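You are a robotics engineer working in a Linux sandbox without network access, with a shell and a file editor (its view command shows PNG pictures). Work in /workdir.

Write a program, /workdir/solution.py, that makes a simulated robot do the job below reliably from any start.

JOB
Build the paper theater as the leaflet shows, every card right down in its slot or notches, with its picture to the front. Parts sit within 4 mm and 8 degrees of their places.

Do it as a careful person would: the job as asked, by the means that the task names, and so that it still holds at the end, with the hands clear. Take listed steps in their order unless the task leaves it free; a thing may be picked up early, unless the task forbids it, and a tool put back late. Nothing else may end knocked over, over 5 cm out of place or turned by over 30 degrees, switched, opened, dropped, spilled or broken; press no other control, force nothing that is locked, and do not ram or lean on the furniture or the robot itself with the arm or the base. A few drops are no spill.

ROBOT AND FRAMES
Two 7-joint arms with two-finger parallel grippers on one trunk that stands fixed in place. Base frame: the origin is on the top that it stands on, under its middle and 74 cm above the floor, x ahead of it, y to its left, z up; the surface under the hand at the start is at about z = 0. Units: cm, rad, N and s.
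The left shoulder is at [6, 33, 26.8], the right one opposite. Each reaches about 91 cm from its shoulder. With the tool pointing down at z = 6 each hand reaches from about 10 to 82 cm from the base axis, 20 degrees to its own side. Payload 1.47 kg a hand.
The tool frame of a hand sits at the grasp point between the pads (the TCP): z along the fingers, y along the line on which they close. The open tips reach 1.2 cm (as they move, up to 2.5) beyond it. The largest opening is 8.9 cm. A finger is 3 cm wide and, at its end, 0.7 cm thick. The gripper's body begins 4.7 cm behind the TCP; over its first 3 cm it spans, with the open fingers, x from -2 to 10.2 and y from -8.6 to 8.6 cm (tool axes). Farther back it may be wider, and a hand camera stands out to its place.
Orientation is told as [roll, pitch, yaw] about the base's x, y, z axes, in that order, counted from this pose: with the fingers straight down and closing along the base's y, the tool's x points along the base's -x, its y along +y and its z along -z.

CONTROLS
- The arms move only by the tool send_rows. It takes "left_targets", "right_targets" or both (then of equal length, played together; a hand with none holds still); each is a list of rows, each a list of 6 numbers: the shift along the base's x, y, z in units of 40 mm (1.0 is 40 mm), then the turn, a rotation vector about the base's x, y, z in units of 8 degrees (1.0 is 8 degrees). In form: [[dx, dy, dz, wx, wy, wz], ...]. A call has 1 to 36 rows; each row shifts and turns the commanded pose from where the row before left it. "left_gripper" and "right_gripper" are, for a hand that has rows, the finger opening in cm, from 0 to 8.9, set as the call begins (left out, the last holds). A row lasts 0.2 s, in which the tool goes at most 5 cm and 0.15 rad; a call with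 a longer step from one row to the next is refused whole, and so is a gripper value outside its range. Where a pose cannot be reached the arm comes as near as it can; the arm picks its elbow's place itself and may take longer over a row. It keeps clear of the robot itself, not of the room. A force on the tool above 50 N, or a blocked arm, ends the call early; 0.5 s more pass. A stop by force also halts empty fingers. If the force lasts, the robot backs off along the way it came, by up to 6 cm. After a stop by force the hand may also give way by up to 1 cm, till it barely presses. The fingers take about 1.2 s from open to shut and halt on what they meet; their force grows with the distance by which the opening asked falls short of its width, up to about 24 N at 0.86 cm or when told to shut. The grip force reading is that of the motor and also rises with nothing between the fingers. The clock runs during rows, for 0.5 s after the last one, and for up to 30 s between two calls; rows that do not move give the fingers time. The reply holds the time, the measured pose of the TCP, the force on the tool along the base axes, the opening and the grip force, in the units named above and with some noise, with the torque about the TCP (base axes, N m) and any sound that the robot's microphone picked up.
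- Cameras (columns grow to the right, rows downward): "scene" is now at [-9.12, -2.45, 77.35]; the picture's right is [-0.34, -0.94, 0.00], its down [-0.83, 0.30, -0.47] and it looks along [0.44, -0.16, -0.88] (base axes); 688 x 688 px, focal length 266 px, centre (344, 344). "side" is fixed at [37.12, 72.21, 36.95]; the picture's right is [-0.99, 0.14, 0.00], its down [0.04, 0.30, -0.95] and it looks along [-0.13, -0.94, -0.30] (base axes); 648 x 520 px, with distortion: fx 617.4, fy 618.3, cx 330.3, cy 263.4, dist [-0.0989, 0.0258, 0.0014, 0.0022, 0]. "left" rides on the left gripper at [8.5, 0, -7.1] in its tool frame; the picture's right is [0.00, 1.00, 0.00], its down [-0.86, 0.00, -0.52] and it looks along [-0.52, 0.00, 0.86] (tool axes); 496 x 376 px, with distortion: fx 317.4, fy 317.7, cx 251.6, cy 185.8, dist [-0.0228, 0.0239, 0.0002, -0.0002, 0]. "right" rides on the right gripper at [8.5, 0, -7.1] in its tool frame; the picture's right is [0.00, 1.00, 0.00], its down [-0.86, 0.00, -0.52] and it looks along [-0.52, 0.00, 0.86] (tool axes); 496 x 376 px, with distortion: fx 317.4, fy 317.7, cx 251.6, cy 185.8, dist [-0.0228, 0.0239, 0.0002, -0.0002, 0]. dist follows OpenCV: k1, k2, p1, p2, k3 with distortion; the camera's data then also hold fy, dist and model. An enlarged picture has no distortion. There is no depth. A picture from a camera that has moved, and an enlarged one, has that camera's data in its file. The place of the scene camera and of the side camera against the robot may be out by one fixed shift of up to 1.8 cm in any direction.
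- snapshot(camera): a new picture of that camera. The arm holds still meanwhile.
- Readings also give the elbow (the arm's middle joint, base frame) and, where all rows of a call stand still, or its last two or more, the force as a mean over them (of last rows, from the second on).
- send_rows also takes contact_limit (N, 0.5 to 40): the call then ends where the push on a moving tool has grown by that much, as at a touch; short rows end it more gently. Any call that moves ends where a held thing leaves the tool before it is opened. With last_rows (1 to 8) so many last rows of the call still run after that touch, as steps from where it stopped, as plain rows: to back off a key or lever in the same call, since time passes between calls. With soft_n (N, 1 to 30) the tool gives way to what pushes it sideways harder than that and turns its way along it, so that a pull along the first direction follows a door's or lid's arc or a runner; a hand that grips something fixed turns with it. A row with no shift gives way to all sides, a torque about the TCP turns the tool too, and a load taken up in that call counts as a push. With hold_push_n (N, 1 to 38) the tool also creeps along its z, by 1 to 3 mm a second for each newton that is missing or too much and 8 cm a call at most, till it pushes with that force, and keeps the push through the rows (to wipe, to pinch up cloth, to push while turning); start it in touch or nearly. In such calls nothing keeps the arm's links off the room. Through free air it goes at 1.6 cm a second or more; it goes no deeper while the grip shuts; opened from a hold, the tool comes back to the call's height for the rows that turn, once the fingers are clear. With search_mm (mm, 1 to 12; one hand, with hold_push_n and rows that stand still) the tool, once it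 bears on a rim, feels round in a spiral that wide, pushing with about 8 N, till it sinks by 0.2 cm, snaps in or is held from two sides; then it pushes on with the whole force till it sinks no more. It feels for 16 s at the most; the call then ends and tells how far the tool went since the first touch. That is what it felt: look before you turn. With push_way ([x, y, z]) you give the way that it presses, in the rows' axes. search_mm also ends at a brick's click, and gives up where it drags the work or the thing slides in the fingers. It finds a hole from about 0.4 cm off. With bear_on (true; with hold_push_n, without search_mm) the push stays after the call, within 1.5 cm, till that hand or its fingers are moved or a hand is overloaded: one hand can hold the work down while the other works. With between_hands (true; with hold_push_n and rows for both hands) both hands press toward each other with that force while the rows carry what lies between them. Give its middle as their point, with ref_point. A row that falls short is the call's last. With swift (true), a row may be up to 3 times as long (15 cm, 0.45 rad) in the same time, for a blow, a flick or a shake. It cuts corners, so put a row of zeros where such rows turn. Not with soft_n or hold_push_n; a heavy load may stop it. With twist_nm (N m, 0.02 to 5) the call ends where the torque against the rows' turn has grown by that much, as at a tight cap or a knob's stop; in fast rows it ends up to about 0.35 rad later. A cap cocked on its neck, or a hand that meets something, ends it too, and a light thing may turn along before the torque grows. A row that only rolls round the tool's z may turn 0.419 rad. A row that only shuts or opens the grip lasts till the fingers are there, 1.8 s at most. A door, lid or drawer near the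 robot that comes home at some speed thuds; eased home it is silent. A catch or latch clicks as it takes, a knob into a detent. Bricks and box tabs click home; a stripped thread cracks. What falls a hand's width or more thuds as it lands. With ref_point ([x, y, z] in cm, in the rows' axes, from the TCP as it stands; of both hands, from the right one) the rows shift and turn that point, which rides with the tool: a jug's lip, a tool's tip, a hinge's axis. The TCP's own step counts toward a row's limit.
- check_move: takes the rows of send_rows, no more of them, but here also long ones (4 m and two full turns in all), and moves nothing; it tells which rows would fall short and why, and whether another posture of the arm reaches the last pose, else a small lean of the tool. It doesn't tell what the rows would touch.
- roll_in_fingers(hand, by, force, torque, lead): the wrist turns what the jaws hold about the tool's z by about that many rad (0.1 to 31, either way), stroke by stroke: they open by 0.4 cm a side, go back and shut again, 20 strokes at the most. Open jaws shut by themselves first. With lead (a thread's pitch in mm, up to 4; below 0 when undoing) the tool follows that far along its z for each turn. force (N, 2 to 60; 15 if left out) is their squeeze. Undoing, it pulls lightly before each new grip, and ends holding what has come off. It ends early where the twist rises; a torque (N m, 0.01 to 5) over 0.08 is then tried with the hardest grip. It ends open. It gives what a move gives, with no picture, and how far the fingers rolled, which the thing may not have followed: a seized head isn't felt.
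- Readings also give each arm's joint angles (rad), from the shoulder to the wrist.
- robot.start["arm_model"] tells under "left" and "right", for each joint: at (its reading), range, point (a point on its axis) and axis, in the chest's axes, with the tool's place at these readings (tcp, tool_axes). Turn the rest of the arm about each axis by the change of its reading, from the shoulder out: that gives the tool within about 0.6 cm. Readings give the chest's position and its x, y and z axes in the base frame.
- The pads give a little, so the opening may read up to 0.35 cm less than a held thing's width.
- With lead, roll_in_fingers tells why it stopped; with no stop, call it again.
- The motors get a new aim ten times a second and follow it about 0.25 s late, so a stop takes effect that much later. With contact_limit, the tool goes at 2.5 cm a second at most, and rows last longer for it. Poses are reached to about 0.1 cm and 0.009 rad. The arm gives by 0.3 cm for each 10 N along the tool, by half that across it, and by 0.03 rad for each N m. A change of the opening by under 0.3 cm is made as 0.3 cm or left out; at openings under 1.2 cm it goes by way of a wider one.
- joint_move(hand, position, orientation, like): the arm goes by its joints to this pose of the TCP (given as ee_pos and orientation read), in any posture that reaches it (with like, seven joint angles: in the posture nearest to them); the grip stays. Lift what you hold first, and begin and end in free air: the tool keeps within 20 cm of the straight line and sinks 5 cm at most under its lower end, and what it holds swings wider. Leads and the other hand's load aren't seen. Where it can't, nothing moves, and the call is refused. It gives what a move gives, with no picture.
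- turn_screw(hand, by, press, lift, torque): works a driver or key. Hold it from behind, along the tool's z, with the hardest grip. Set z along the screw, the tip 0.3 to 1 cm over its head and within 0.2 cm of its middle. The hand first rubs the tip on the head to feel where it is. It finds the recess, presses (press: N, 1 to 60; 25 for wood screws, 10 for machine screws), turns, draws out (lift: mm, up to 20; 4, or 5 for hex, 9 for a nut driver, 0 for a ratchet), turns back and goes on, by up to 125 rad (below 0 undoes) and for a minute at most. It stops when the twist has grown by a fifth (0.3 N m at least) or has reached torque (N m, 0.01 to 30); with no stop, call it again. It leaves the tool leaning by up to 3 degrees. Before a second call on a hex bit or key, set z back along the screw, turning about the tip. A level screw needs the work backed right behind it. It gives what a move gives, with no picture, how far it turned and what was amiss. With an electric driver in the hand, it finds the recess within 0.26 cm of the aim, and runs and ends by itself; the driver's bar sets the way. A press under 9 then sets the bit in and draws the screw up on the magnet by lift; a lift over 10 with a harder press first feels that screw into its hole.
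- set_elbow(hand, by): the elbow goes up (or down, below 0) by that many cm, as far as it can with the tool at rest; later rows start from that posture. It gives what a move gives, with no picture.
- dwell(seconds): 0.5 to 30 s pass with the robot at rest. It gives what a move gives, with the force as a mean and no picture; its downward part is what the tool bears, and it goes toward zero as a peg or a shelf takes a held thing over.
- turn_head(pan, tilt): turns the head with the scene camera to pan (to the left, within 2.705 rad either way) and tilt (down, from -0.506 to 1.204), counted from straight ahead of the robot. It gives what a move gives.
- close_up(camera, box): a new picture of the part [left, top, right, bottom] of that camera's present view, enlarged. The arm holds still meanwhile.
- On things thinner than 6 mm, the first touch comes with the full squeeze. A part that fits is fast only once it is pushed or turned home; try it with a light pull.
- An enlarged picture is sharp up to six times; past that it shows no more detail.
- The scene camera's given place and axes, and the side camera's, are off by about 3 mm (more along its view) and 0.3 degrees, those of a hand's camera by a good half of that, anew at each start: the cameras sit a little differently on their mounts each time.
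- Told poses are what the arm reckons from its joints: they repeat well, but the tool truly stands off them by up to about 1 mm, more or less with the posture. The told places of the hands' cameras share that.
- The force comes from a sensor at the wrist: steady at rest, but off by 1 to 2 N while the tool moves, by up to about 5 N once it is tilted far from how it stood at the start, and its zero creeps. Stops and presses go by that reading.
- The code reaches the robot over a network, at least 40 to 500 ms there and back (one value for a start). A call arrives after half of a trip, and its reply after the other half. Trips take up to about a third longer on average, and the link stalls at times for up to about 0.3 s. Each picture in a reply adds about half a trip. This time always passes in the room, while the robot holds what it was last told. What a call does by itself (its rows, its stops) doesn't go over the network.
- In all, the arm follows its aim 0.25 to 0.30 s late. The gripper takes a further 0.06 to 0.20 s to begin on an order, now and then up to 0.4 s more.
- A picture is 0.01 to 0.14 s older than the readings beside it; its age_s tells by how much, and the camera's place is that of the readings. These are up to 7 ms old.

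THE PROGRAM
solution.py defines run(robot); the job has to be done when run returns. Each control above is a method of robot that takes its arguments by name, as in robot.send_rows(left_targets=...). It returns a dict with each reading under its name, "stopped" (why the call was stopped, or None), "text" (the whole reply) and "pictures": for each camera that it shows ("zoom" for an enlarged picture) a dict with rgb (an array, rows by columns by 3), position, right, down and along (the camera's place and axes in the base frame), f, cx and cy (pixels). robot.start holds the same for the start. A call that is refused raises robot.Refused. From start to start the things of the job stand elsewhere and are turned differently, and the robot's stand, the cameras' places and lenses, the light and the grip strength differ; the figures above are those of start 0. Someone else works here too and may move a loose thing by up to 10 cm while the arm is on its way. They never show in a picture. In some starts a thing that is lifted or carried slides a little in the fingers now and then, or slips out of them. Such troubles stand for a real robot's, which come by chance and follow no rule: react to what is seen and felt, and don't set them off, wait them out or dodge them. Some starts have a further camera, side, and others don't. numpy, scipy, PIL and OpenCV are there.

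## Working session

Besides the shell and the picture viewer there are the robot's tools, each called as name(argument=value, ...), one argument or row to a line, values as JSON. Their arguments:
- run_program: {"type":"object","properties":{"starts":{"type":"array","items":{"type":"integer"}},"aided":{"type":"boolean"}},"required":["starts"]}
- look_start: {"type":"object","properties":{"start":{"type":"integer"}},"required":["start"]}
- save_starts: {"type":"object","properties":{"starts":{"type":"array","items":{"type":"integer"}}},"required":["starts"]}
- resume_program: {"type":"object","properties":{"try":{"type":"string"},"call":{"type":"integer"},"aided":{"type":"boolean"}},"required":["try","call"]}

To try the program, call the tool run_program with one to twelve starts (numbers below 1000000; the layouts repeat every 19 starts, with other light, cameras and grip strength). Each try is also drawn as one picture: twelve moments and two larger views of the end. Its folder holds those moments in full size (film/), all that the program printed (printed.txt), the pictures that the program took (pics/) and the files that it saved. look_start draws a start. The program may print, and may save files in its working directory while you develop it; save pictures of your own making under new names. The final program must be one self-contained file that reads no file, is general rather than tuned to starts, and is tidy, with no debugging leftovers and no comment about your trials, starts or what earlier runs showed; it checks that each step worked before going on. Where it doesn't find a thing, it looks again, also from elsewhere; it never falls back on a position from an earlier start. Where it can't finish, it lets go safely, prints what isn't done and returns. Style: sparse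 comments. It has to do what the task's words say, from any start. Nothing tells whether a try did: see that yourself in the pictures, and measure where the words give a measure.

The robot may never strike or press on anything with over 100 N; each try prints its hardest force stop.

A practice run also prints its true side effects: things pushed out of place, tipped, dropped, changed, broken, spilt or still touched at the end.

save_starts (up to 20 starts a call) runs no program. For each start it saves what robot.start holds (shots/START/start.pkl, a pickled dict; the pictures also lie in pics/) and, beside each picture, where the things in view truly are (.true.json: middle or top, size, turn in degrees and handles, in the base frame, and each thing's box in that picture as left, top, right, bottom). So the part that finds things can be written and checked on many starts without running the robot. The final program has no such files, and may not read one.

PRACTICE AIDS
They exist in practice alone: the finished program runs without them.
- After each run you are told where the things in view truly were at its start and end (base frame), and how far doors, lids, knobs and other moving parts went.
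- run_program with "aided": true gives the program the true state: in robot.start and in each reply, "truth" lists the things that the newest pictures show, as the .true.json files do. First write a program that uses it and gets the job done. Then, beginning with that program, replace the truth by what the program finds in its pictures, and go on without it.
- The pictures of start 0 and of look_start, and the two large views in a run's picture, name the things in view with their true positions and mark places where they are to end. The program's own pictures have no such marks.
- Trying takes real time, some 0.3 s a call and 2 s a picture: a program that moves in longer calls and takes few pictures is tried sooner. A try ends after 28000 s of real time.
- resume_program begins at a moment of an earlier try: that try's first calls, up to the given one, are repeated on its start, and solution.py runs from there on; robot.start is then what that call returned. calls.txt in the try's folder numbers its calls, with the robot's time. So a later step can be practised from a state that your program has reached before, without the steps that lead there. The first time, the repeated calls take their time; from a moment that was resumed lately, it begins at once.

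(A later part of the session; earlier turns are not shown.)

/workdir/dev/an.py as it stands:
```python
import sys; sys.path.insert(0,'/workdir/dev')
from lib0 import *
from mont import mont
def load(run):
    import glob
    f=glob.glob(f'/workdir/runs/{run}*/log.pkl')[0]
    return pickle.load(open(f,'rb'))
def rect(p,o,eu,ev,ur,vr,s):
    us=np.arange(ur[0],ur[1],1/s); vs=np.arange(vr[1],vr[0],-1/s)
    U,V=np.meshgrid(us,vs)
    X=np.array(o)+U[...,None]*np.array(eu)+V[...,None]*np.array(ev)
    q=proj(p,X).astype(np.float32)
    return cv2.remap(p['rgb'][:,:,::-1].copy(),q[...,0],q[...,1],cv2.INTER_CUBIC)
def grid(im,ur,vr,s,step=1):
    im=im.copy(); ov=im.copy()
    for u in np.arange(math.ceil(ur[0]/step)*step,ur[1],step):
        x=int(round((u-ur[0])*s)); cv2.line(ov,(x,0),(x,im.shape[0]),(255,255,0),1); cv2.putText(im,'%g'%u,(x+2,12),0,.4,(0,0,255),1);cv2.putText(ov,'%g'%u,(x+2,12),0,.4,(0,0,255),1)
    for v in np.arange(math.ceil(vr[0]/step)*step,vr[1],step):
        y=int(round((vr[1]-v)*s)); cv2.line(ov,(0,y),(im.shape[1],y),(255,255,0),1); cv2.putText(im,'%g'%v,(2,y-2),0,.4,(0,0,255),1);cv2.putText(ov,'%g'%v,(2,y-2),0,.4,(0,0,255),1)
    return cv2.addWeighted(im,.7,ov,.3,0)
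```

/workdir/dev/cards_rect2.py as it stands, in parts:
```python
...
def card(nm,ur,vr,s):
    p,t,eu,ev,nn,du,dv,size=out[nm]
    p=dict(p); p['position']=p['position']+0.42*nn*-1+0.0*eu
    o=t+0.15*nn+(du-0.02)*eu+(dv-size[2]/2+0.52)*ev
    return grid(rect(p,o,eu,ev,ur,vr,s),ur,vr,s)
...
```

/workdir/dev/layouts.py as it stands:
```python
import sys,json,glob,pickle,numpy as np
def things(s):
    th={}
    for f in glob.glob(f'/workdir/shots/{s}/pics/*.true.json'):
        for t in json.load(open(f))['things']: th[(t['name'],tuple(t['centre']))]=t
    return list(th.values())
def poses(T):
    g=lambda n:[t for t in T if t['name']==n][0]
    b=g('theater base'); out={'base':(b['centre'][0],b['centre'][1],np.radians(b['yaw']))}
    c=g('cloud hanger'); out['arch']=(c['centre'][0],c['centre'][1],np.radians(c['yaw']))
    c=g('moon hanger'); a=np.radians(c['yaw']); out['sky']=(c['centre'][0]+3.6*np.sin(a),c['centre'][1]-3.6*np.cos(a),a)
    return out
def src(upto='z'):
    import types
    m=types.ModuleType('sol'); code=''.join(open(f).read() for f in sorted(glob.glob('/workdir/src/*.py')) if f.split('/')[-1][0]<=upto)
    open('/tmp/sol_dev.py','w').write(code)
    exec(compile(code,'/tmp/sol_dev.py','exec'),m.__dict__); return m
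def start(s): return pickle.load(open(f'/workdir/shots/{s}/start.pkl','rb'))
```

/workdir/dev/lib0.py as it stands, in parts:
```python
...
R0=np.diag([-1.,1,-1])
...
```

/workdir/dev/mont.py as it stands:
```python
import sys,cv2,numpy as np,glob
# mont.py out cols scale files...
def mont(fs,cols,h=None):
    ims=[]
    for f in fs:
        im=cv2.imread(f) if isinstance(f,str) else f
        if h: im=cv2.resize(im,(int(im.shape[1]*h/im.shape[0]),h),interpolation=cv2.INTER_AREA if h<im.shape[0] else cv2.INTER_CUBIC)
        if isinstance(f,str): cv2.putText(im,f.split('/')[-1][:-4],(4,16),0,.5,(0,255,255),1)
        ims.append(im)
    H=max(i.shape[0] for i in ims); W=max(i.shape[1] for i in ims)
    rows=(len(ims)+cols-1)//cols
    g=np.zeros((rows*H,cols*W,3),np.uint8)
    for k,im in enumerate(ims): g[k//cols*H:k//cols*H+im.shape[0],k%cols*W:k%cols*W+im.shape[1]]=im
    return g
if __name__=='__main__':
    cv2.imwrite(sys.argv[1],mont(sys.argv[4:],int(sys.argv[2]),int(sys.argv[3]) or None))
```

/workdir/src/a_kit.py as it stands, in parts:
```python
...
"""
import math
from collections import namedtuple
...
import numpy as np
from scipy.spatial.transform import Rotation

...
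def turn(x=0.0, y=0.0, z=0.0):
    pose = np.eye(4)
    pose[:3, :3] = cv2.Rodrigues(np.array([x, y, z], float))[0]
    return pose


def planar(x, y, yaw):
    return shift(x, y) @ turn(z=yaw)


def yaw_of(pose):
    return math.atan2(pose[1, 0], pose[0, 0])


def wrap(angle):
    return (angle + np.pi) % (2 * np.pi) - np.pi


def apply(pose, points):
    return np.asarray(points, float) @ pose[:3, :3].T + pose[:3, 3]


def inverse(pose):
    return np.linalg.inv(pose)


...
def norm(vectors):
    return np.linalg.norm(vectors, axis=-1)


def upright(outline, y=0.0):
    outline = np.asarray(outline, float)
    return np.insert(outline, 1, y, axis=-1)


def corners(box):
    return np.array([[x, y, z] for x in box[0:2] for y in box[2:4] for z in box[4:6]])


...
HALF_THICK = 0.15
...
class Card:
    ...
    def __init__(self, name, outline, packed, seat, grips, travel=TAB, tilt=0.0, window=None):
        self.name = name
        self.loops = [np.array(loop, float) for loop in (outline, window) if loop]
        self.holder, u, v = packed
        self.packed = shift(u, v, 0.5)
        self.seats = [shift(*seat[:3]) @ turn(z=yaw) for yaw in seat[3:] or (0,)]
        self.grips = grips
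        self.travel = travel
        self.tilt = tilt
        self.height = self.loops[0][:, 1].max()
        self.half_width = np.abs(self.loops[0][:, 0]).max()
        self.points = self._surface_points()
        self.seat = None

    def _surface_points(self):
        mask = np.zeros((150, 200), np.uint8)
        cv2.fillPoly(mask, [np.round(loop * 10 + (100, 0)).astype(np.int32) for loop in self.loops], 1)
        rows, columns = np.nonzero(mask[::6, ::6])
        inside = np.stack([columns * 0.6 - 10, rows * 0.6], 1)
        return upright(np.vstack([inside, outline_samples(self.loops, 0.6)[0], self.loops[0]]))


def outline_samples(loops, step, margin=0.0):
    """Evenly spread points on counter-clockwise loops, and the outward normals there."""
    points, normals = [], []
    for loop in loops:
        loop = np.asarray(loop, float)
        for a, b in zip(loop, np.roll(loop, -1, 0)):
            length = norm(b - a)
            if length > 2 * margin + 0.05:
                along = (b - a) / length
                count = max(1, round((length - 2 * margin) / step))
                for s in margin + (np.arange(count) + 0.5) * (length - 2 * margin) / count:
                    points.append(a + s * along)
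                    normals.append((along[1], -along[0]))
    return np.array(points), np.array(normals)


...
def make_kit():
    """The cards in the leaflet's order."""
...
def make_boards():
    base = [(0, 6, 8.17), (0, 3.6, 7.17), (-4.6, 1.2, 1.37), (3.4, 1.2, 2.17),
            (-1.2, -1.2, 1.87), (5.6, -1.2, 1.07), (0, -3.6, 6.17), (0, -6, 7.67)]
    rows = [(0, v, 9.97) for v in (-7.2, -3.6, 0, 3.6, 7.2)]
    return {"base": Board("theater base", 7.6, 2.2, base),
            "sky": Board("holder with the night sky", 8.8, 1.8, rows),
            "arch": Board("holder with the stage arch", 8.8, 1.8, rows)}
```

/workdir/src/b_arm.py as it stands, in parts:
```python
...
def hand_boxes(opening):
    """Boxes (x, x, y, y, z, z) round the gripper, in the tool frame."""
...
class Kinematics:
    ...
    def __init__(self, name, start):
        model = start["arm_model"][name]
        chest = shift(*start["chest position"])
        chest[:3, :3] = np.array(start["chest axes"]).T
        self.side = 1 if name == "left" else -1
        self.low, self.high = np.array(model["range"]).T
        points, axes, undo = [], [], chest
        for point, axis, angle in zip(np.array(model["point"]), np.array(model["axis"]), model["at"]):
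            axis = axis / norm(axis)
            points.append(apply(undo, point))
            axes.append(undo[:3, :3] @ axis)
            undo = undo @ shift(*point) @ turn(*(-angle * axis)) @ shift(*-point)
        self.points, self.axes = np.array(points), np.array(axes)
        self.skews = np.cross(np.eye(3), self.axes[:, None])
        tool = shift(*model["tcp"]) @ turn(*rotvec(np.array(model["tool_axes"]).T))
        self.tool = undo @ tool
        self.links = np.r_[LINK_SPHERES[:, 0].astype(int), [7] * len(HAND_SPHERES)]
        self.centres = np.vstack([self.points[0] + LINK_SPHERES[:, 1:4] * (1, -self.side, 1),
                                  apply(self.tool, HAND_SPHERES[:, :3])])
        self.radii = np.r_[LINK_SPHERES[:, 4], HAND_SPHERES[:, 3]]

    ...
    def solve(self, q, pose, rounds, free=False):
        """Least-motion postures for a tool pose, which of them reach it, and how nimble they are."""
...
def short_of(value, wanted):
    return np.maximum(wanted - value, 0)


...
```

View /tmp/m3.png

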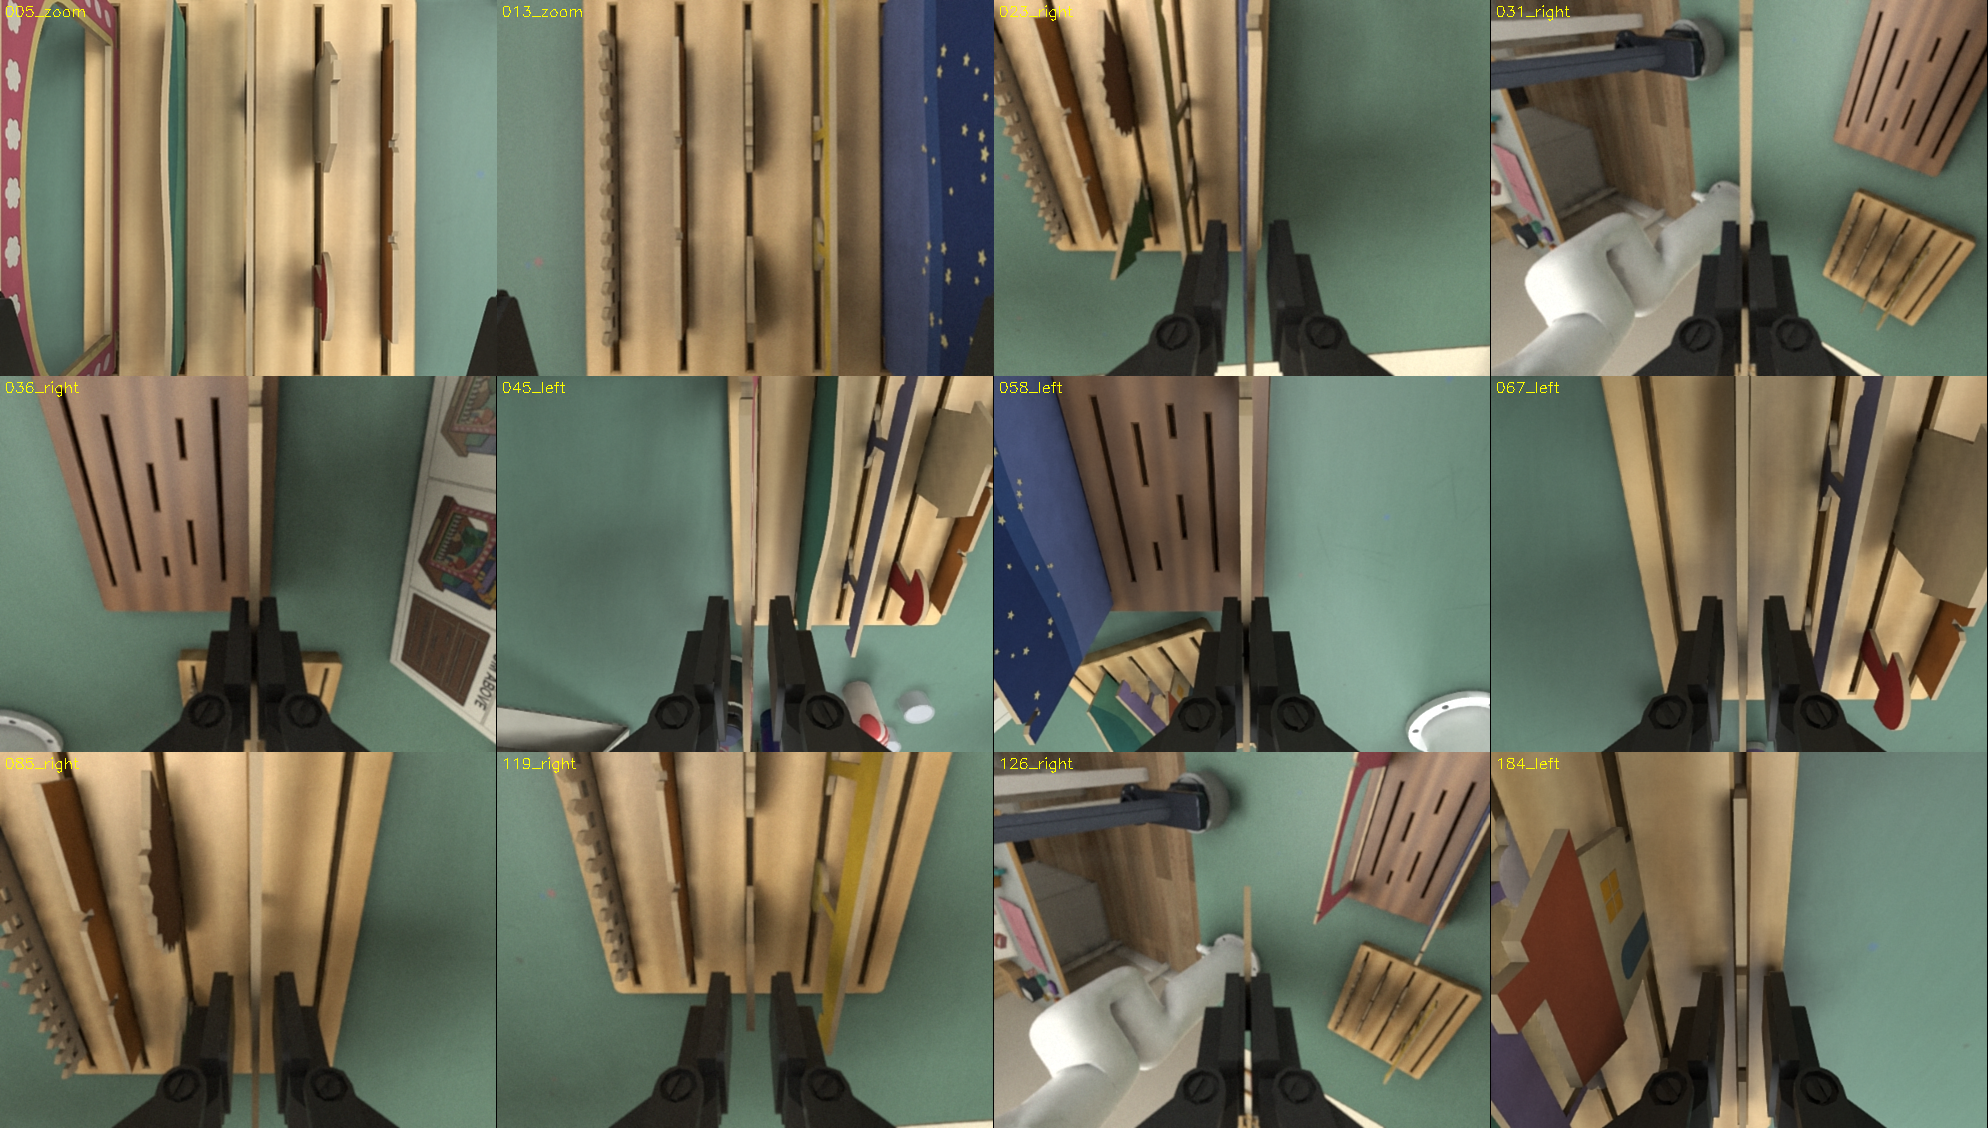

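View /tmp/m4.png

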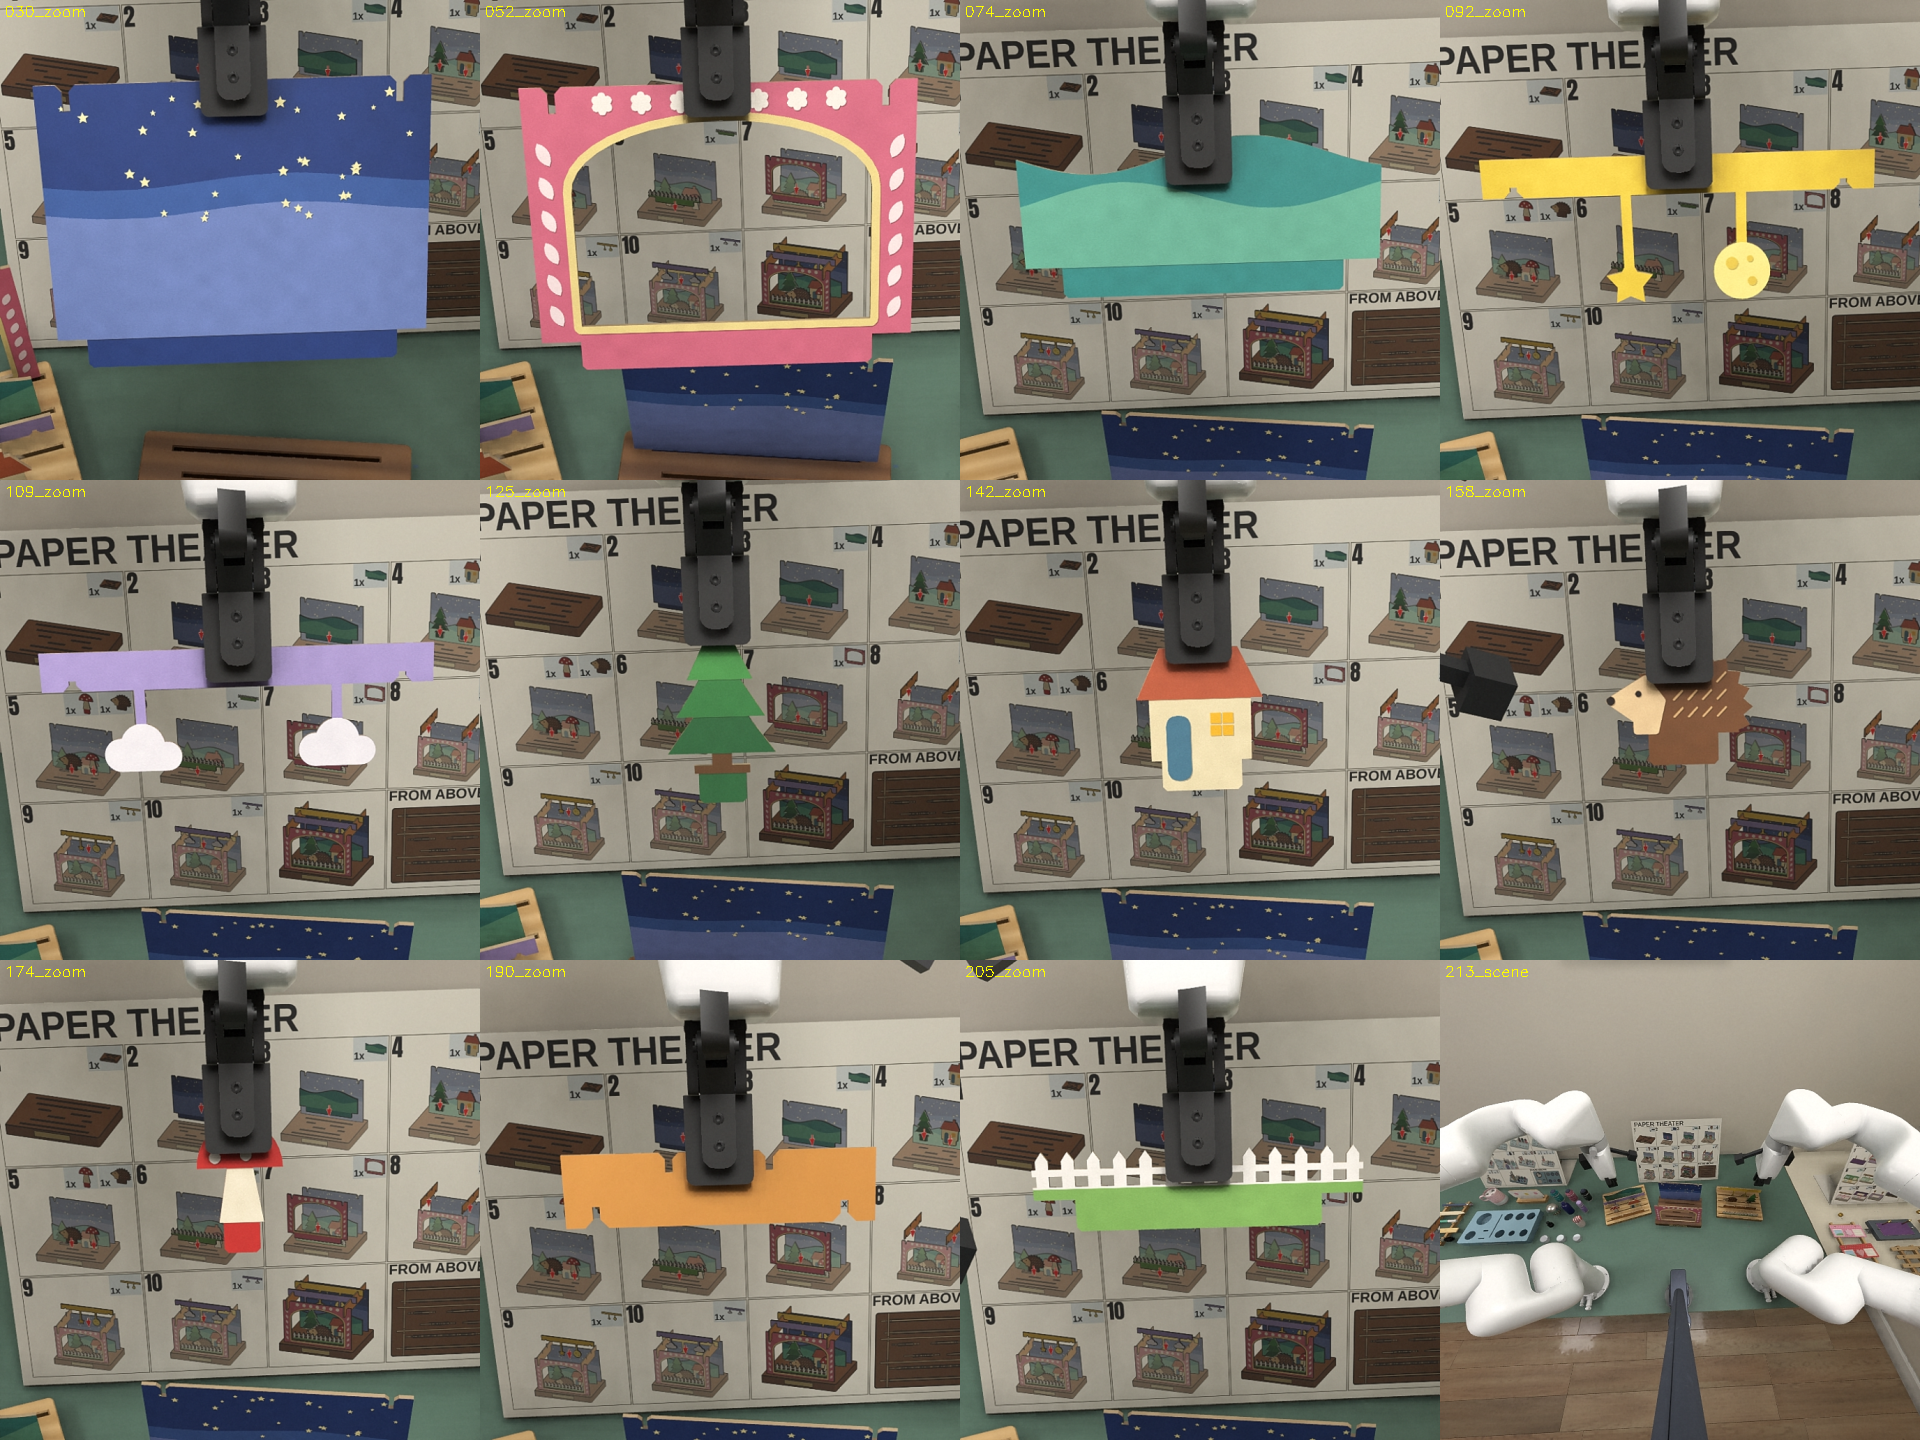

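View /tmp/m1.png

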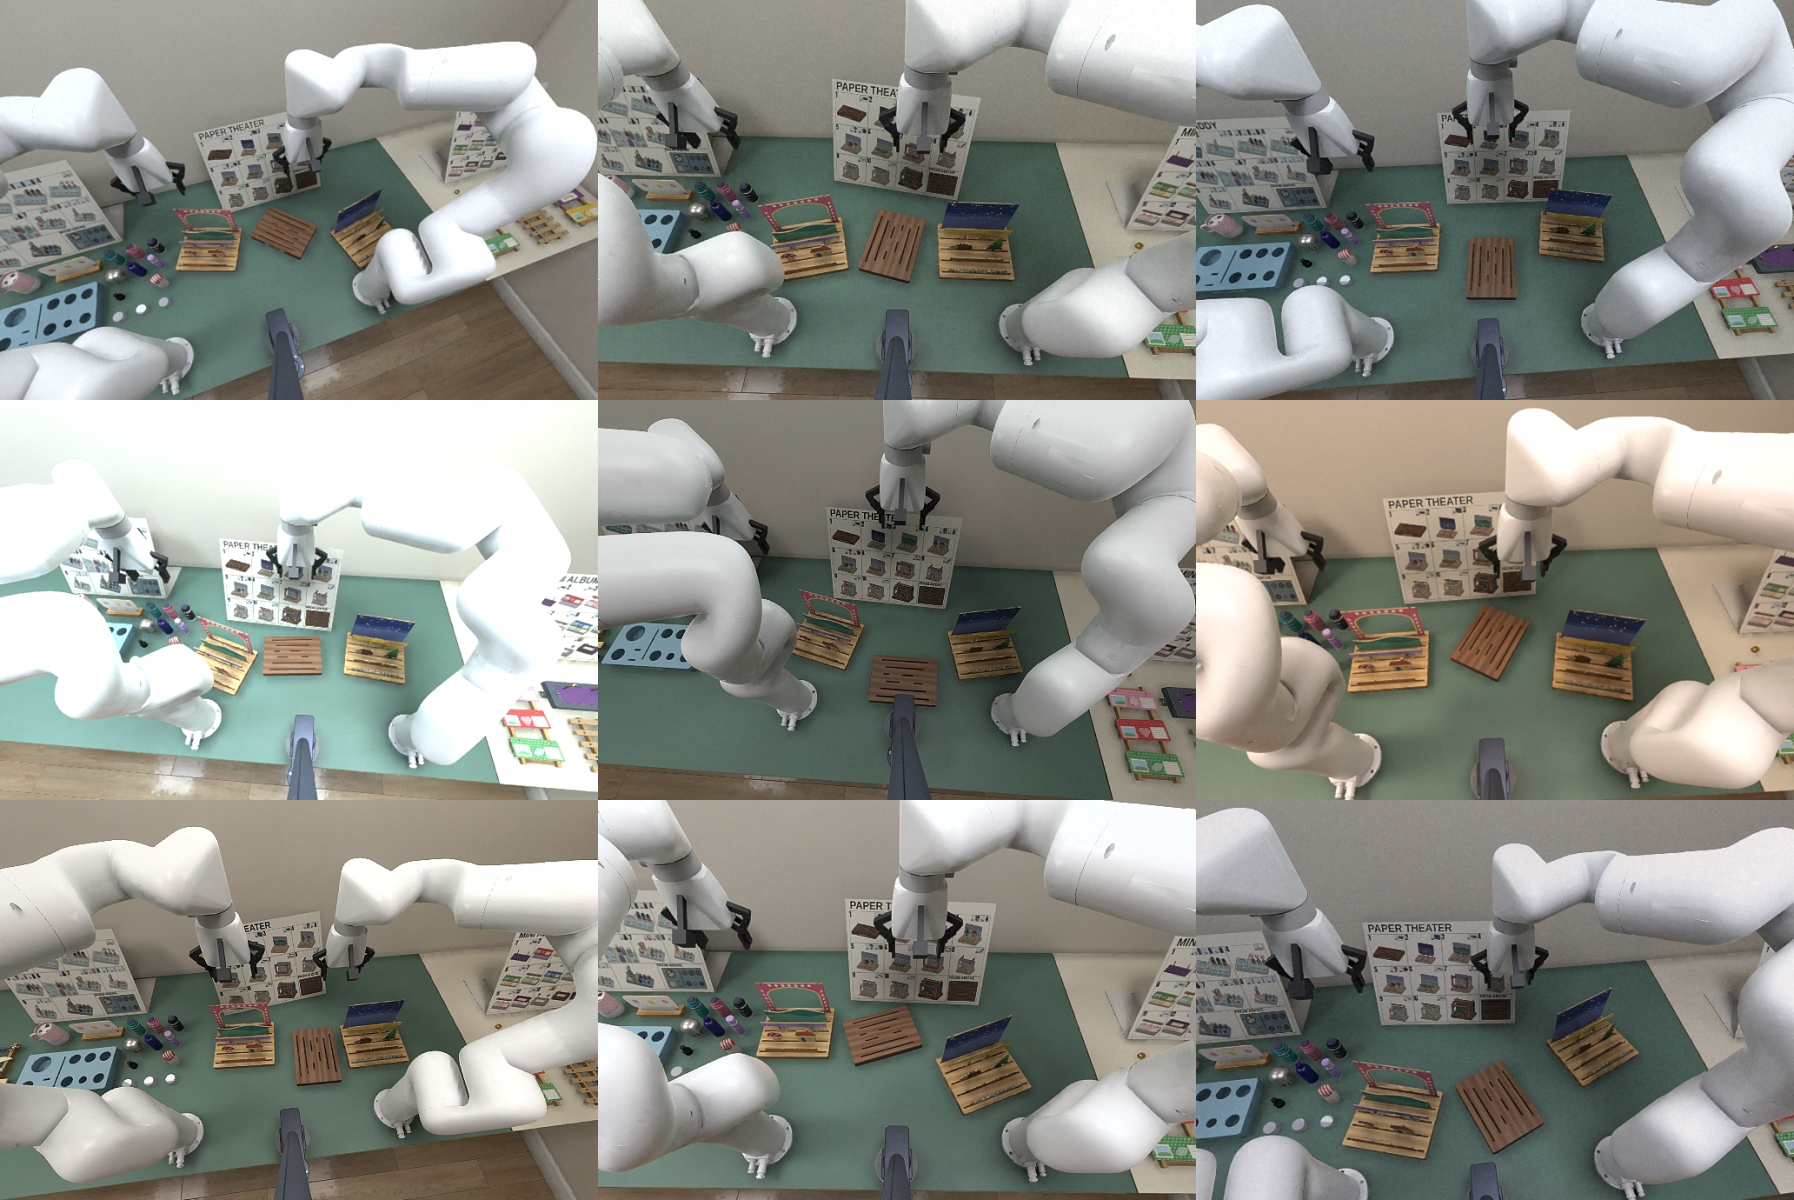

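```bash
cd /workdir && cat > src/c_vision.py <<'EOF'


# ---------------------------------------------------------------- pictures

WOOD = np.array([1.0, -0.6, -0.1], np.float32)
MOUTH = 0.25
CARD_PLANE = turn(x=np.pi / 2)


class View:
    """A picture, its camera, and the parts of it that known things hide."""

    def __init__(self, picture, fix=np.eye(4)):
        self.rgb = picture["rgb"].astype(np.float32)
        self.told = np.eye(4)
        self.told[:3] = np.column_stack([picture[key] for key in ("right", "down", "along", "position")])
        self.pose = self.told @ fix
        self.focal = np.array([picture["f"], picture.get("fy", picture["f"])])
        self.centre = np.array([picture["cx"], picture["cy"]]) - 0.5
        self.lens = picture.get("dist", np.zeros(5))
        self.clear = np.pad(np.ones(np.subtract(self.rgb.shape[:2], 4), np.uint8), 2)

    def project(self, points, pose=None):
        local = apply(inverse(self.pose if pose is None else pose), points)
        flat = np.clip(local[..., :2] / np.maximum(local[..., 2:], 0.1), -4, 4)
        k1, k2, p1, p2, _ = self.lens
        square = (flat ** 2).sum(-1, keepdims=True)
        bent = flat * (1 + k1 * square + k2 * square ** 2 + 2 * (flat @ (p2, p1))[..., None]) + square * (p2, p1)
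        return bent * self.focal + self.centre

    def sample(self, points):
        """The colours at a grid of points, and which of them are in plain sight."""
        pixels = self.project(points).astype(np.float32)
        return (cv2.remap(self.rgb, pixels, None, cv2.INTER_LINEAR),
                cv2.remap(self.clear, pixels, None, cv2.INTER_NEAREST) > 0)

    def behind(self, solids):
        """This view without the parts that convex solids hide."""
        view = copy.copy(self)
        view.clear = self.clear.copy()
        for solid in solids:
            hull = cv2.convexHull(np.clip(self.project(solid), -3000, 3000).astype(np.int32))
            cv2.fillConvexPoly(view.clear, hull, 0)
            cv2.polylines(view.clear, [hull], True, 0, 4)
        return view


def finger_solids(tool, opening):
    return [apply(tool, corners(box)) for box in hand_boxes(opening)[:14]]


def card_solids(card, pose, floor=0.0):
    """Convex pieces that cover a card above a height, with room for a slight lean."""
    solids = []
    for box in card.strips:
        if box[3] > floor:
            solid = corners((box[0], box[1], -1, 1, max(box[2], floor), box[3]))
            solid[:, 1] *= HALF_THICK + 0.02 * solid[:, 2]
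            solids.append(apply(pose, solid))
    return solids


Edges = namedtuple("Edges", "points normals")
Fit = namedtuple("Fit", "pose quality count edges found")


def flat_edges(loops, z, step, margin=0.0):
    points, normals = outline_samples(loops, step, margin)
    return Edges(np.insert(points, 2, z, axis=1), np.insert(normals, 2, 0, axis=1))


def joined(parts):
    return Edges(*(np.vstack(column) for column in zip(*parts)))


def facing(edges, pose, view):
    """How squarely the side faces at these edges are turned to the camera."""
    sight = apply(inverse(pose), view.pose[:3, 3]) - edges.points
    return (sight * edges.normals).sum(1) / norm(sight)


def board_edges(board, pose, view):
    """A board's outline and its slots' rims; the normals point away from the wood."""
    a, b = board.half_size
    outline = flat_edges([[(-a, -b), (a, -b), (a, b), (-a, b)]], board.top, 0.6, 0.8)
    outline.points[facing(outline, pose, view) > 0, 2] = 0
    rims = [[(u - half - 0.08, v - MOUTH), (u - half - 0.08, v + MOUTH),
             (u + half + 0.08, v + MOUTH), (u + half + 0.08, v - MOUTH)] for u, v, half in board.slots]
    return joined([outline, flat_edges(rims, board.top, 0.9, 0.15)])


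def card_edges(card, plane, view, floor=-1.0):
    """A card's outline in its own plane: that of the near face, and of the far one where it shows."""
    near = math.copysign(HALF_THICK, apply(inverse(plane), view.pose[:3, 3])[2])
    edges = flat_edges(card.loops, near, 0.12 * math.sqrt(card.half_width + card.height), 0.06)
    shows = facing(edges, plane, view) > 0.35
    edges = joined([edges, Edges(edges.points[shows] * (1, 1, -1), edges.normals[shows])])
    return Edges(*(column[edges.points[:, 1] > floor] for column in edges))


def edge_strength(view, pose, edges, offsets, wood):
    """How sharply the colour changes at offsets along the edges' normals; wood's edges have a sign."""
    points = apply(pose, edges.points[:, None] + offsets[:, None] * edges.normals[:, None])
    along = np.cross(edges.normals, (0, 0, 0.08)) @ pose[:3, :3].T
    colours, clear = view.sample(points)
    colours = (colours + view.sample(points + along[:, None])[0] + view.sample(points - along[:, None])[0]) / 3
    pixel = norm(pose[:3, 3] - view.pose[:3, 3]) / view.focal[0] / (offsets[1] - offsets[0])
    width = max(0.7 * pixel, 1.0)
    slope = gaussian_filter1d(colours, width, axis=1, order=1, mode="nearest") * math.hypot(width, pixel)
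    level = (colours[clear].mean() if clear.any() else 0) + 30
    return (-slope @ WOOD / 0.4 if wood else norm(slope)) / (0.06 * level) * clear, clear


def levers(edges):
    """How far each edge moves along its normal for a shift in x and y and for a turn."""
    return np.column_stack([edges.normals[:, :2], np.cross(edges.points, edges.normals)[:, 2]])


def vote(view, pose, edges, reach, swing, wood):
    """The pose, within a reach and a swing in the edges' plane, at which most of them show."""
    lever = levers(edges)
    arm = np.abs(lever[:, 2]).max()
    grain = max(reach, swing * arm / 1.5) / 12
    count = math.ceil((1.5 * reach + swing * arm) / (grain / 2)) + 2
    strength, _ = edge_strength(view, pose, edges, np.arange(-count, count + 1) * grain / 2, wood)
    strength = maximum_filter1d(np.tanh(strength), 3, axis=1)
    spans = [np.linspace(-span, span, 1 + 2 * math.ceil(span * scale / grain))
             for span, scale in ((reach, 1), (reach, 1), (swing, arm))]
    moves = np.stack(np.meshgrid(*spans), -1).reshape(-1, 3)
    places = np.rint(moves @ lever.T / (grain / 2)).astype(int) + count
    scores = strength[np.arange(len(lever)), places].sum(1) - 0.5 * norm(moves * (1, 1, arm)) / reach
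    return pose @ planar(*moves[scores.argmax()])


def nearest_edges(view, pose, edges, reach, wood):
    """The edges in sight, how far off their places they show, and which of them do show."""
    offsets = np.linspace(-reach - 0.1, reach + 0.1, 41)
    strength, clear = edge_strength(view, pose, edges, offsets, wood)
    seen = clear.all(1)
    strength = strength[seen]
    peaks = (strength[:, 1:-1] > strength[:, :-2]) & (strength[:, 1:-1] >= strength[:, 2:])
    best = (peaks * strength[:, 1:-1] * short_of((offsets[1:-1] / (1.3 * reach)) ** 2, 1)).argmax(1)
    rows = np.arange(len(best))
    before, at, after = (strength[rows, best + k] for k in range(3))
    between = np.clip(0.5 * (before - after) / np.minimum(before - 2 * at + after, -1e-6), -0.5, 0.5)
    off = offsets[best + 1] + between * (offsets[1] - offsets[0])
    return Edges(edges.points[seen], edges.normals[seen]), off, peaks[rows, best] & (at > 0.45) & (np.abs(off) < reach)


def robust_solve(lever, off, prior, scale):
    """Least squares with a pull toward zero, in which outliers count for little."""
    move = np.zeros(lever.shape[1])
    for _ in range(6):
        weights = 1 / (1 + ((off - lever @ move) / scale) ** 2) / scale ** 2
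        move = np.linalg.solve((lever.T * weights) @ lever + np.diag(1 / np.square(prior)), lever.T @ (weights * off))
    return move


def refine(view, pose, edges, wood, prior=(1, 1, 0.2)):
    """Fits edges closely; the quality is the share of those in sight that show at their places."""
    slack = 0.1 + 0.6 * norm(pose[:3, 3] - view.pose[:3, 3]) / view.focal[0]
    for reach in (1.8 * slack, 1.3 * slack):
        seen, off, shows = nearest_edges(view, pose, edges, reach, wood)
        move = robust_solve(levers(seen)[shows], off[shows], prior, slack / 2)
        found = apply(pose, seen.points + off[:, None] * seen.normals)
        pose = pose @ planar(*move)
    good = shows & (np.abs(off - levers(seen) @ move) < slack)
    return Fit(pose, good.sum() / (len(good) + 3), good.sum(), Edges(*(column[good] for column in seen)), found[good])


def fit_board(view, board, pose, cards, reach):
    """Fits a board near a pose; cards are (card, pose on the board) for those that stand on it."""
    def without_cards(at):
        return view.behind([solid for card, local in cards
                            for solid in card_solids(card, at @ local, board.top - local[2, 3])])

    while reach > 0.3:
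        pose = vote(without_cards(pose), pose, board_edges(board, pose, view), reach, reach / 14, True)
        reach /= 4
    return refine(without_cards(pose), pose, board_edges(board, pose, view), True, (0.1, 0.1, 0.01))


def board_guesses(view, board, middle, span, count):
    """Poses round a middle at which a patch of wood of a board's size shows."""
    cell, half = 0.5, 30
    x, y = (centre + np.arange(-extent, extent + cell, cell) for centre, extent in zip(middle, np.add(span, half * cell)))
    colours, clear = view.sample(np.stack(np.broadcast_arrays(x[None], y[:, None], board.top), -1))
    red, blue = colours[..., 0], colours[..., 2]
    wood = (np.clip(((red - blue) / (red + blue + 5) - 0.14) / 0.06, -1, 1) * clear).astype(np.float32)
    grid = np.stack(np.meshgrid(*[np.arange(-half, half + 1) * cell] * 2), -1)
    yaws = np.radians(np.arange(0, 180, 5))
    scores = []
    for yaw in yaws:
        out = (np.abs(grid @ turn(z=yaw)[:2, :2]) - board.half_size).max(-1)
        template = 0.3 * (out < 0) + 0.7 * ((out < 0) & (out > -2)) - 1.0 * ((out > 0) & (out < 2))
        scores.append(cv2.matchTemplate(wood, (template / np.abs(template).sum()).astype(np.float32), cv2.TM_CCORR))
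    scores = np.array(scores)
    for _ in range(count):
        k, row, column = np.unravel_index(scores.argmax(), scores.shape)
        if scores[k, row, column] < 0.2:
            return
        yield planar(x[column + half], y[row + half], yaws[k])
        scores[np.abs(wrap(2 * (yaws - yaws[k]))) < 1.2, max(row - 12, 0):row + 13, max(column - 12, 0):column + 13] = -1
EOF
sed -i 's/^import math$/import copy\nimport math/; s/^from scipy.spatial.transform import Rotation/from scipy.ndimage import gaussian_filter1d, maximum_filter1d\nfrom scipy.spatial.transform import Rotation/' src/a_kit.py
python3 - <<'EOF'
import re
p='/workdir/src/a_kit.py'; s=open(p).read()
old=s[s.index("        self.points = self._surface_points()"):s.index("def outline_samples")]
new='''        self.seat = None
        mask = np.zeros((150, 200), np.uint8)
        cv2.fillPoly(mask, [np.round(loop * 10 + (100, 0)).astype(np.int32) for loop in self.loops], 1)
        rows, columns = np.nonzero(mask[::6, ::6])
        self.inside = upright(np.stack([columns * 0.6 - 10, rows * 0.6], 1))
        self.points = np.vstack([self.inside, upright(outline_samples(self.loops, 0.6)[0]), upright(self.loops[0])])
        self.strips = []
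        for row in range(0, 150, 5):
            ends = np.flatnonzero(np.diff(np.r_[0, mask[row:row + 5].any(0), 0])) / 10 - 10.05
            self.strips += [(a, b, row / 10, min(row / 10 + 0.5, self.height)) for a, b in ends.reshape(-1, 2)]


'''
s=s.replace(old,new); open(p,'w').write(s)
EOF
cat > dev/t_find.py <<'EOF'
import sys,time; sys.path.insert(0,'/workdir/dev')
from layouts import *
S=src('c'); np.set_printoptions(precision=2,suppress=True,linewidth=200)
B=S.make_boards(); C=S.make_kit()
for s in map(int,sys.argv[1:]):
    st=start(s); T=poses(things(s)); v=S.View(st['pictures']['scene'])
    t=time.time()
    for name in ('base','sky','arch'):
        b=B[name]; cards=[(c,c.packed) for c in C if c.holder==name]
        res=[]
        for g in S.board_guesses(v,b,(30,-5),(22,55),5):
            for flip in (0,np.pi):
                f=S.fit_board(v,b,g@S.turn(z=flip),cards,2.0)
                tp=S.planar(*T[name]); e=S.inverse(tp)@f.pose
                res.append((f.quality,f.count,np.hypot(*e[:2,3]),np.degrees(S.yaw_of(e))))
        res.sort(reverse=True)
        print(s,name,' | '.join('%s q%.2f n%d d%.1f a%.0f'%(('*' if r[2]<3 and abs(r[3])<6 else ' ',)+r) for r in res[:4]))
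    print('   t',round(time.time()-t,1))
EOF
export OMP_NUM_THREADS=1 OPENBLAS_NUM_THREADS=1; python3 dev/t_find.py 0 1 2 3 4 5 6 8 13 15
```

```text
0 base * q0.92 n264 d1.1 a-1 |   q0.85 n244 d1.1 a180 |   q0.53 n152 d28.5 a-154 |   q0.52 n149 d28.6 a26
0 sky   q0.86 n98 d57.9 a-34 |   q0.83 n74 d58.0 a146 |   q0.75 n81 d30.5 a-59 |   q0.74 n64 d30.1 a121
0 arch   q0.86 n70 d1.2 a180 |   q0.78 n78 d30.0 a-25 | * q0.76 n74 d1.1 a-1 |   q0.72 n58 d30.0 a154
   t 3.5
1 base * q0.96 n275 d2.0 a-0 |   q0.93 n268 d2.1 a-180 |   q0.57 n163 d23.9 a-77 |   q0.56 n160 d23.9 a103
1 sky * q0.87 n110 d1.8 a1 |   q0.77 n76 d1.5 a178 |   q0.72 n67 d50.0 a-166 |   q0.69 n67 d48.8 a104
1 arch   q0.83 n92 d48.8 a-13 | * q0.81 n95 d2.0 a-0 |   q0.77 n76 d48.8 a165 |   q0.76 n66 d2.3 a-180
   t 3.3
2 base   q0.92 n264 d1.2 a-180 | * q0.91 n262 d0.7 a0 |   q0.63 n181 d29.6 a-97 |   q0.62 n179 d29.6 a83
2 sky * q0.96 n121 d0.7 a1 |   q0.90 n110 d56.1 a11 |   q0.87 n78 d0.9 a-179 |   q0.82 n71 d56.1 a-170
2 arch   q0.92 n109 d55.5 a-10 | * q0.92 n107 d1.0 a0 |   q0.88 n72 d55.4 a169 |   q0.82 n70 d1.5 a180
   t 3.2
3 base * q0.89 n254 d0.1 a0 |   q0.79 n227 d0.1 a-179 |   q0.67 n192 d30.2 a168 |   q0.66 n190 d30.2 a-11
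3 sky * q0.89 n107 d0.2 a-0 |   q0.88 n81 d0.2 a179 |   q0.82 n63 d30.1 a-169 |   q0.68 n82 d30.2 a11
3 arch   q0.85 n71 d56.0 a-169 |   q0.76 n80 d56.1 a12 |   q0.72 n71 d25.9 a23 |   q0.69 n46 d54.9 a101
   t 3.3
4 base * q0.84 n241 d1.0 a0 |   q0.76 n219 d1.0 a-180 |   q0.53 n153 d29.6 a-169 |   q0.53 n152 d29.6 a12
4 sky * q0.93 n105 d1.5 a0 |   q0.87 n80 d53.7 a154 |   q0.87 n85 d1.6 a-180 |   q0.79 n89 d53.7 a-26
4 arch   q0.86 n82 d54.5 a-155 |   q0.85 n76 d1.5 a179 |   q0.83 n81 d54.4 a25 |   q0.71 n65 d52.6 a115
   t 3.4
5 base * q0.93 n267 d0.5 a0 |   q0.90 n258 d0.5 a-180 |   q0.66 n188 d30.3 a-73 |   q0.65 n186 d30.3 a107
5 sky * q0.95 n127 d0.8 a1 |   q0.89 n117 d56.7 a15 |   q0.88 n85 d0.8 a-180 |   q0.80 n74 d56.7 a-165
5 arch   q0.92 n109 d57.3 a-14 | * q0.89 n109 d0.5 a0 |   q0.86 n77 d57.2 a165 |   q0.83 n73 d0.2 a180
   t 3.3
6 base * q0.93 n267 d1.5 a-0 |   q0.92 n263 d1.9 a180 |   q0.70 n201 d22.6 a92 |   q0.68 n196 d22.5 a-88
6 sky   q0.87 n82 d2.0 a-179 | * q0.86 n95 d1.9 a1 |   q0.83 n70 d46.7 a179 |   q0.82 n102 d46.8 a-3
6 arch   q0.90 n73 d47.0 a-177 | * q0.85 n94 d1.4 a0 |   q0.80 n79 d47.0 a3 |   q0.79 n68 d1.9 a-180
   t 3.9
8 base * q0.90 n257 d0.4 a0 |   q0.89 n256 d0.2 a-180 |   q0.55 n157 d33.0 a90 |   q0.54 n154 d32.9 a-90
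8 sky   q0.94 n112 d59.1 a-40 | * q0.94 n102 d0.1 a1 |   q0.93 n92 d0.1 a-179 |   q0.90 n91 d59.1 a140
8 arch * q0.95 n113 d0.6 a0 |   q0.93 n89 d58.7 a-139 |   q0.92 n88 d58.6 a41 |   q0.88 n92 d0.6 a-180
   t 3.3
13 base * q0.90 n259 d2.2 a0 |   q0.82 n234 d2.2 a-180 |   q0.63 n181 d26.0 a124 |   q0.54 n154 d26.0 a-56
13 sky * q0.91 n111 d2.0 a1 |   q0.79 n65 d2.2 a-180 |   q0.58 n62 d60.4 a-9 |   q0.57 n52 d60.5 a165
13 arch   q0.79 n83 d29.8 a66 |   q0.78 n73 d29.8 a-114 |   q0.78 n76 d55.7 a11 |   q0.75 n68 d55.7 a-170
   t 3.4
15 base * q0.97 n279 d0.9 a0 |   q0.86 n247 d1.3 a-180 |   q0.49 n140 d32.7 a-92 |   q0.45 n128 d32.7 a88
15 sky   q0.78 n106 d54.6 a-4 |   q0.72 n76 d54.5 a177 |   q0.61 n63 d52.6 a87 |   q0.60 n52 d28.3 a179
15 arch   q0.76 n74 d1.2 a180 |   q0.68 n50 d30.9 a-178 |   q0.63 n64 d2.1 a90 | * q0.61 n69 d1.2 a-0
   t 3.4
```

```bash
cd /workdir && export OMP_NUM_THREADS=1 OPENBLAS_NUM_THREADS=1 && python3 -c "
import sys; sys.path.insert(0,'dev')
from layouts import *
from an import *
S=src('c')
st=start(0); print(st['arm_model']['left']['range'])
L=load('004')
last=None; ims=[]
for n,name,k,r in L:
    if 'left_ee_pos' in r: last=r
    if name=='close_up' and k['camera']=='scene':
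        h='left' if abs(last['left_ee_pos'][1])<1 else 'right'
        p=r['pictures']['zoom']; R=Rot.from_euler('xyz',last[h+'_orientation']).as_matrix()@R0; t=np.array(last[h+'_ee_pos'])
        sg=np.sign((p['position']-t)@R[:,1])
        im=rect(p,t+sg*0.87*R[:,1],sg*R[:,0]*-1,-R[:,2],(-4,4),(-5,7),45)
        ims.append(grid(im,(-4,4),(-5,7),45,1) if len(ims)==2 else im); print(n,h,sg,last[h+'_opening'],p['f'],p['cx'],p['cy'])
cv2.imwrite('/tmp/m1.png',mont(ims[:10],5))
"; cat runs/004_start11/printed.txt | tail -12 | cut -c1-250
```

```text
[[-3.05433, 3.05433], [-2.02458, 2.05949], [-3.05433, 3.05433], [-0.05236, 3.15905], [-3.05433, 3.05433], [-1.65806, 3.10669], [-3.05433, 3.05433]]
25 right -1.0 0.28 1657.8 394.0 656.7
42 left 1.0 0.28 1657.8 394.0 656.7
59 left 1.0 0.28 1642.9 396.7 750.0
73 right -1.0 0.28 1642.9 396.7 756.2
87 left 1.0 0.28 1642.9 396.7 774.8
101 right -1.0 0.28 1642.9 396.7 722.1
115 left 1.0 0.28 1642.9 396.7 746.9
129 right -1.0 0.28 1657.8 400.3 781.8
143 left 1.0 0.32 1642.9 396.7 765.5
157 left 1.0 0.28 1657.8 400.3 813.1
171 right -1.0 0.28 1642.9 399.8 805.8
164 right to [ 32.4 -29.3  25. ] err [ 0.04  0.02 -0.05] 0.0025 [-0.3, -0.1, 0.3] 1.48 [0.536, -0.785, -0.311, 2.595, -0.223, 1.311, -1.065]
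165 right to [ 32.4  -29.3    5.15] err [ 0.   -0.07  0.08] 0.0025 [-0.5, -0.2, 0.3] 1.48 [0.525, -0.344, -0.473, 2.953, -0.312, 0.518, -1.086]
167 right to [ 32.4  -29.37   5.23] err [0.02 0.01 0.01] 0.0 [-0.2, -0.1, 0.4] 0.28 [0.525, -0.346, -0.473, 2.953, -0.312, 0.518, -1.084]
168 right to [ 32.4  -29.3    8.15] err [-0.01 -0.01  0.01] 0.0033 [-0.3, -0.4, 0.1] 0.28 [0.531, -0.478, -0.466, 2.929, -0.333, 0.674, -1.059]
169 right to [ 32.4 -29.3  33. ] err [-0.04 -0.07 -0.15] 0.0047 [-0.3, -0.2, 0.0] 0.28 [0.565, -0.771, -0.278, 2.365, -0.197, 1.532, -1.059]
170 right to [38.  0. 42.] err [0.06 0.05 0.07] 0.0088 [-0.2, -0.5, -1.2] 0.28 [0.665, 0.501, -0.154, 0.841, 0.496, 2.302, -0.815]
173 right to [ 32.4 -29.3  33. ] err [-0.09 -0.01 -0.02] 0.0104 [-0.7, 0.0, -0.2] 0.28 [0.578, -0.78, -0.279, 2.365, -0.204, 1.532, -1.049]
174 right to [ 32.4  -29.3    7.15] err [ 0.04 -0.03 -0.04] 0.0053 [-0.5, 0.0, 0.0] 0.28 [0.559, -0.438, -0.508, 2.936, -0.351, 0.625, -1.052]
stopped stopped in row 5 (right hand): the force on the tool changed by as much as was asked; the commanded pose now lies on the row's line, as far along as the tool got
175 right to [ 32.4  -29.3    5.15] err [ 0.   -0.04  0.08] 0.0033 [-0.6, 0.1, 0.7] 0.28 [0.569, -0.349, -0.52, 2.948, -0.351, 0.529, -1.051]
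176 right to [ 32.4  -29.34   5.23] err [0.01 0.   0.  ] 0.0 [-0.9, 0.1, 0.5] 1.48 [0.569, -0.349, -0.52, 2.948, -0.351, 0.529, -1.051]
177 right to [ 32.41 -29.34  28.  ] err [ 0.01 -0.01  0.08] 0.0 [-0.3, -0.2, -0.1] 1.48 [0.56, -0.789, -0.304, 2.508, -0.22, 1.405, -1.054]
```

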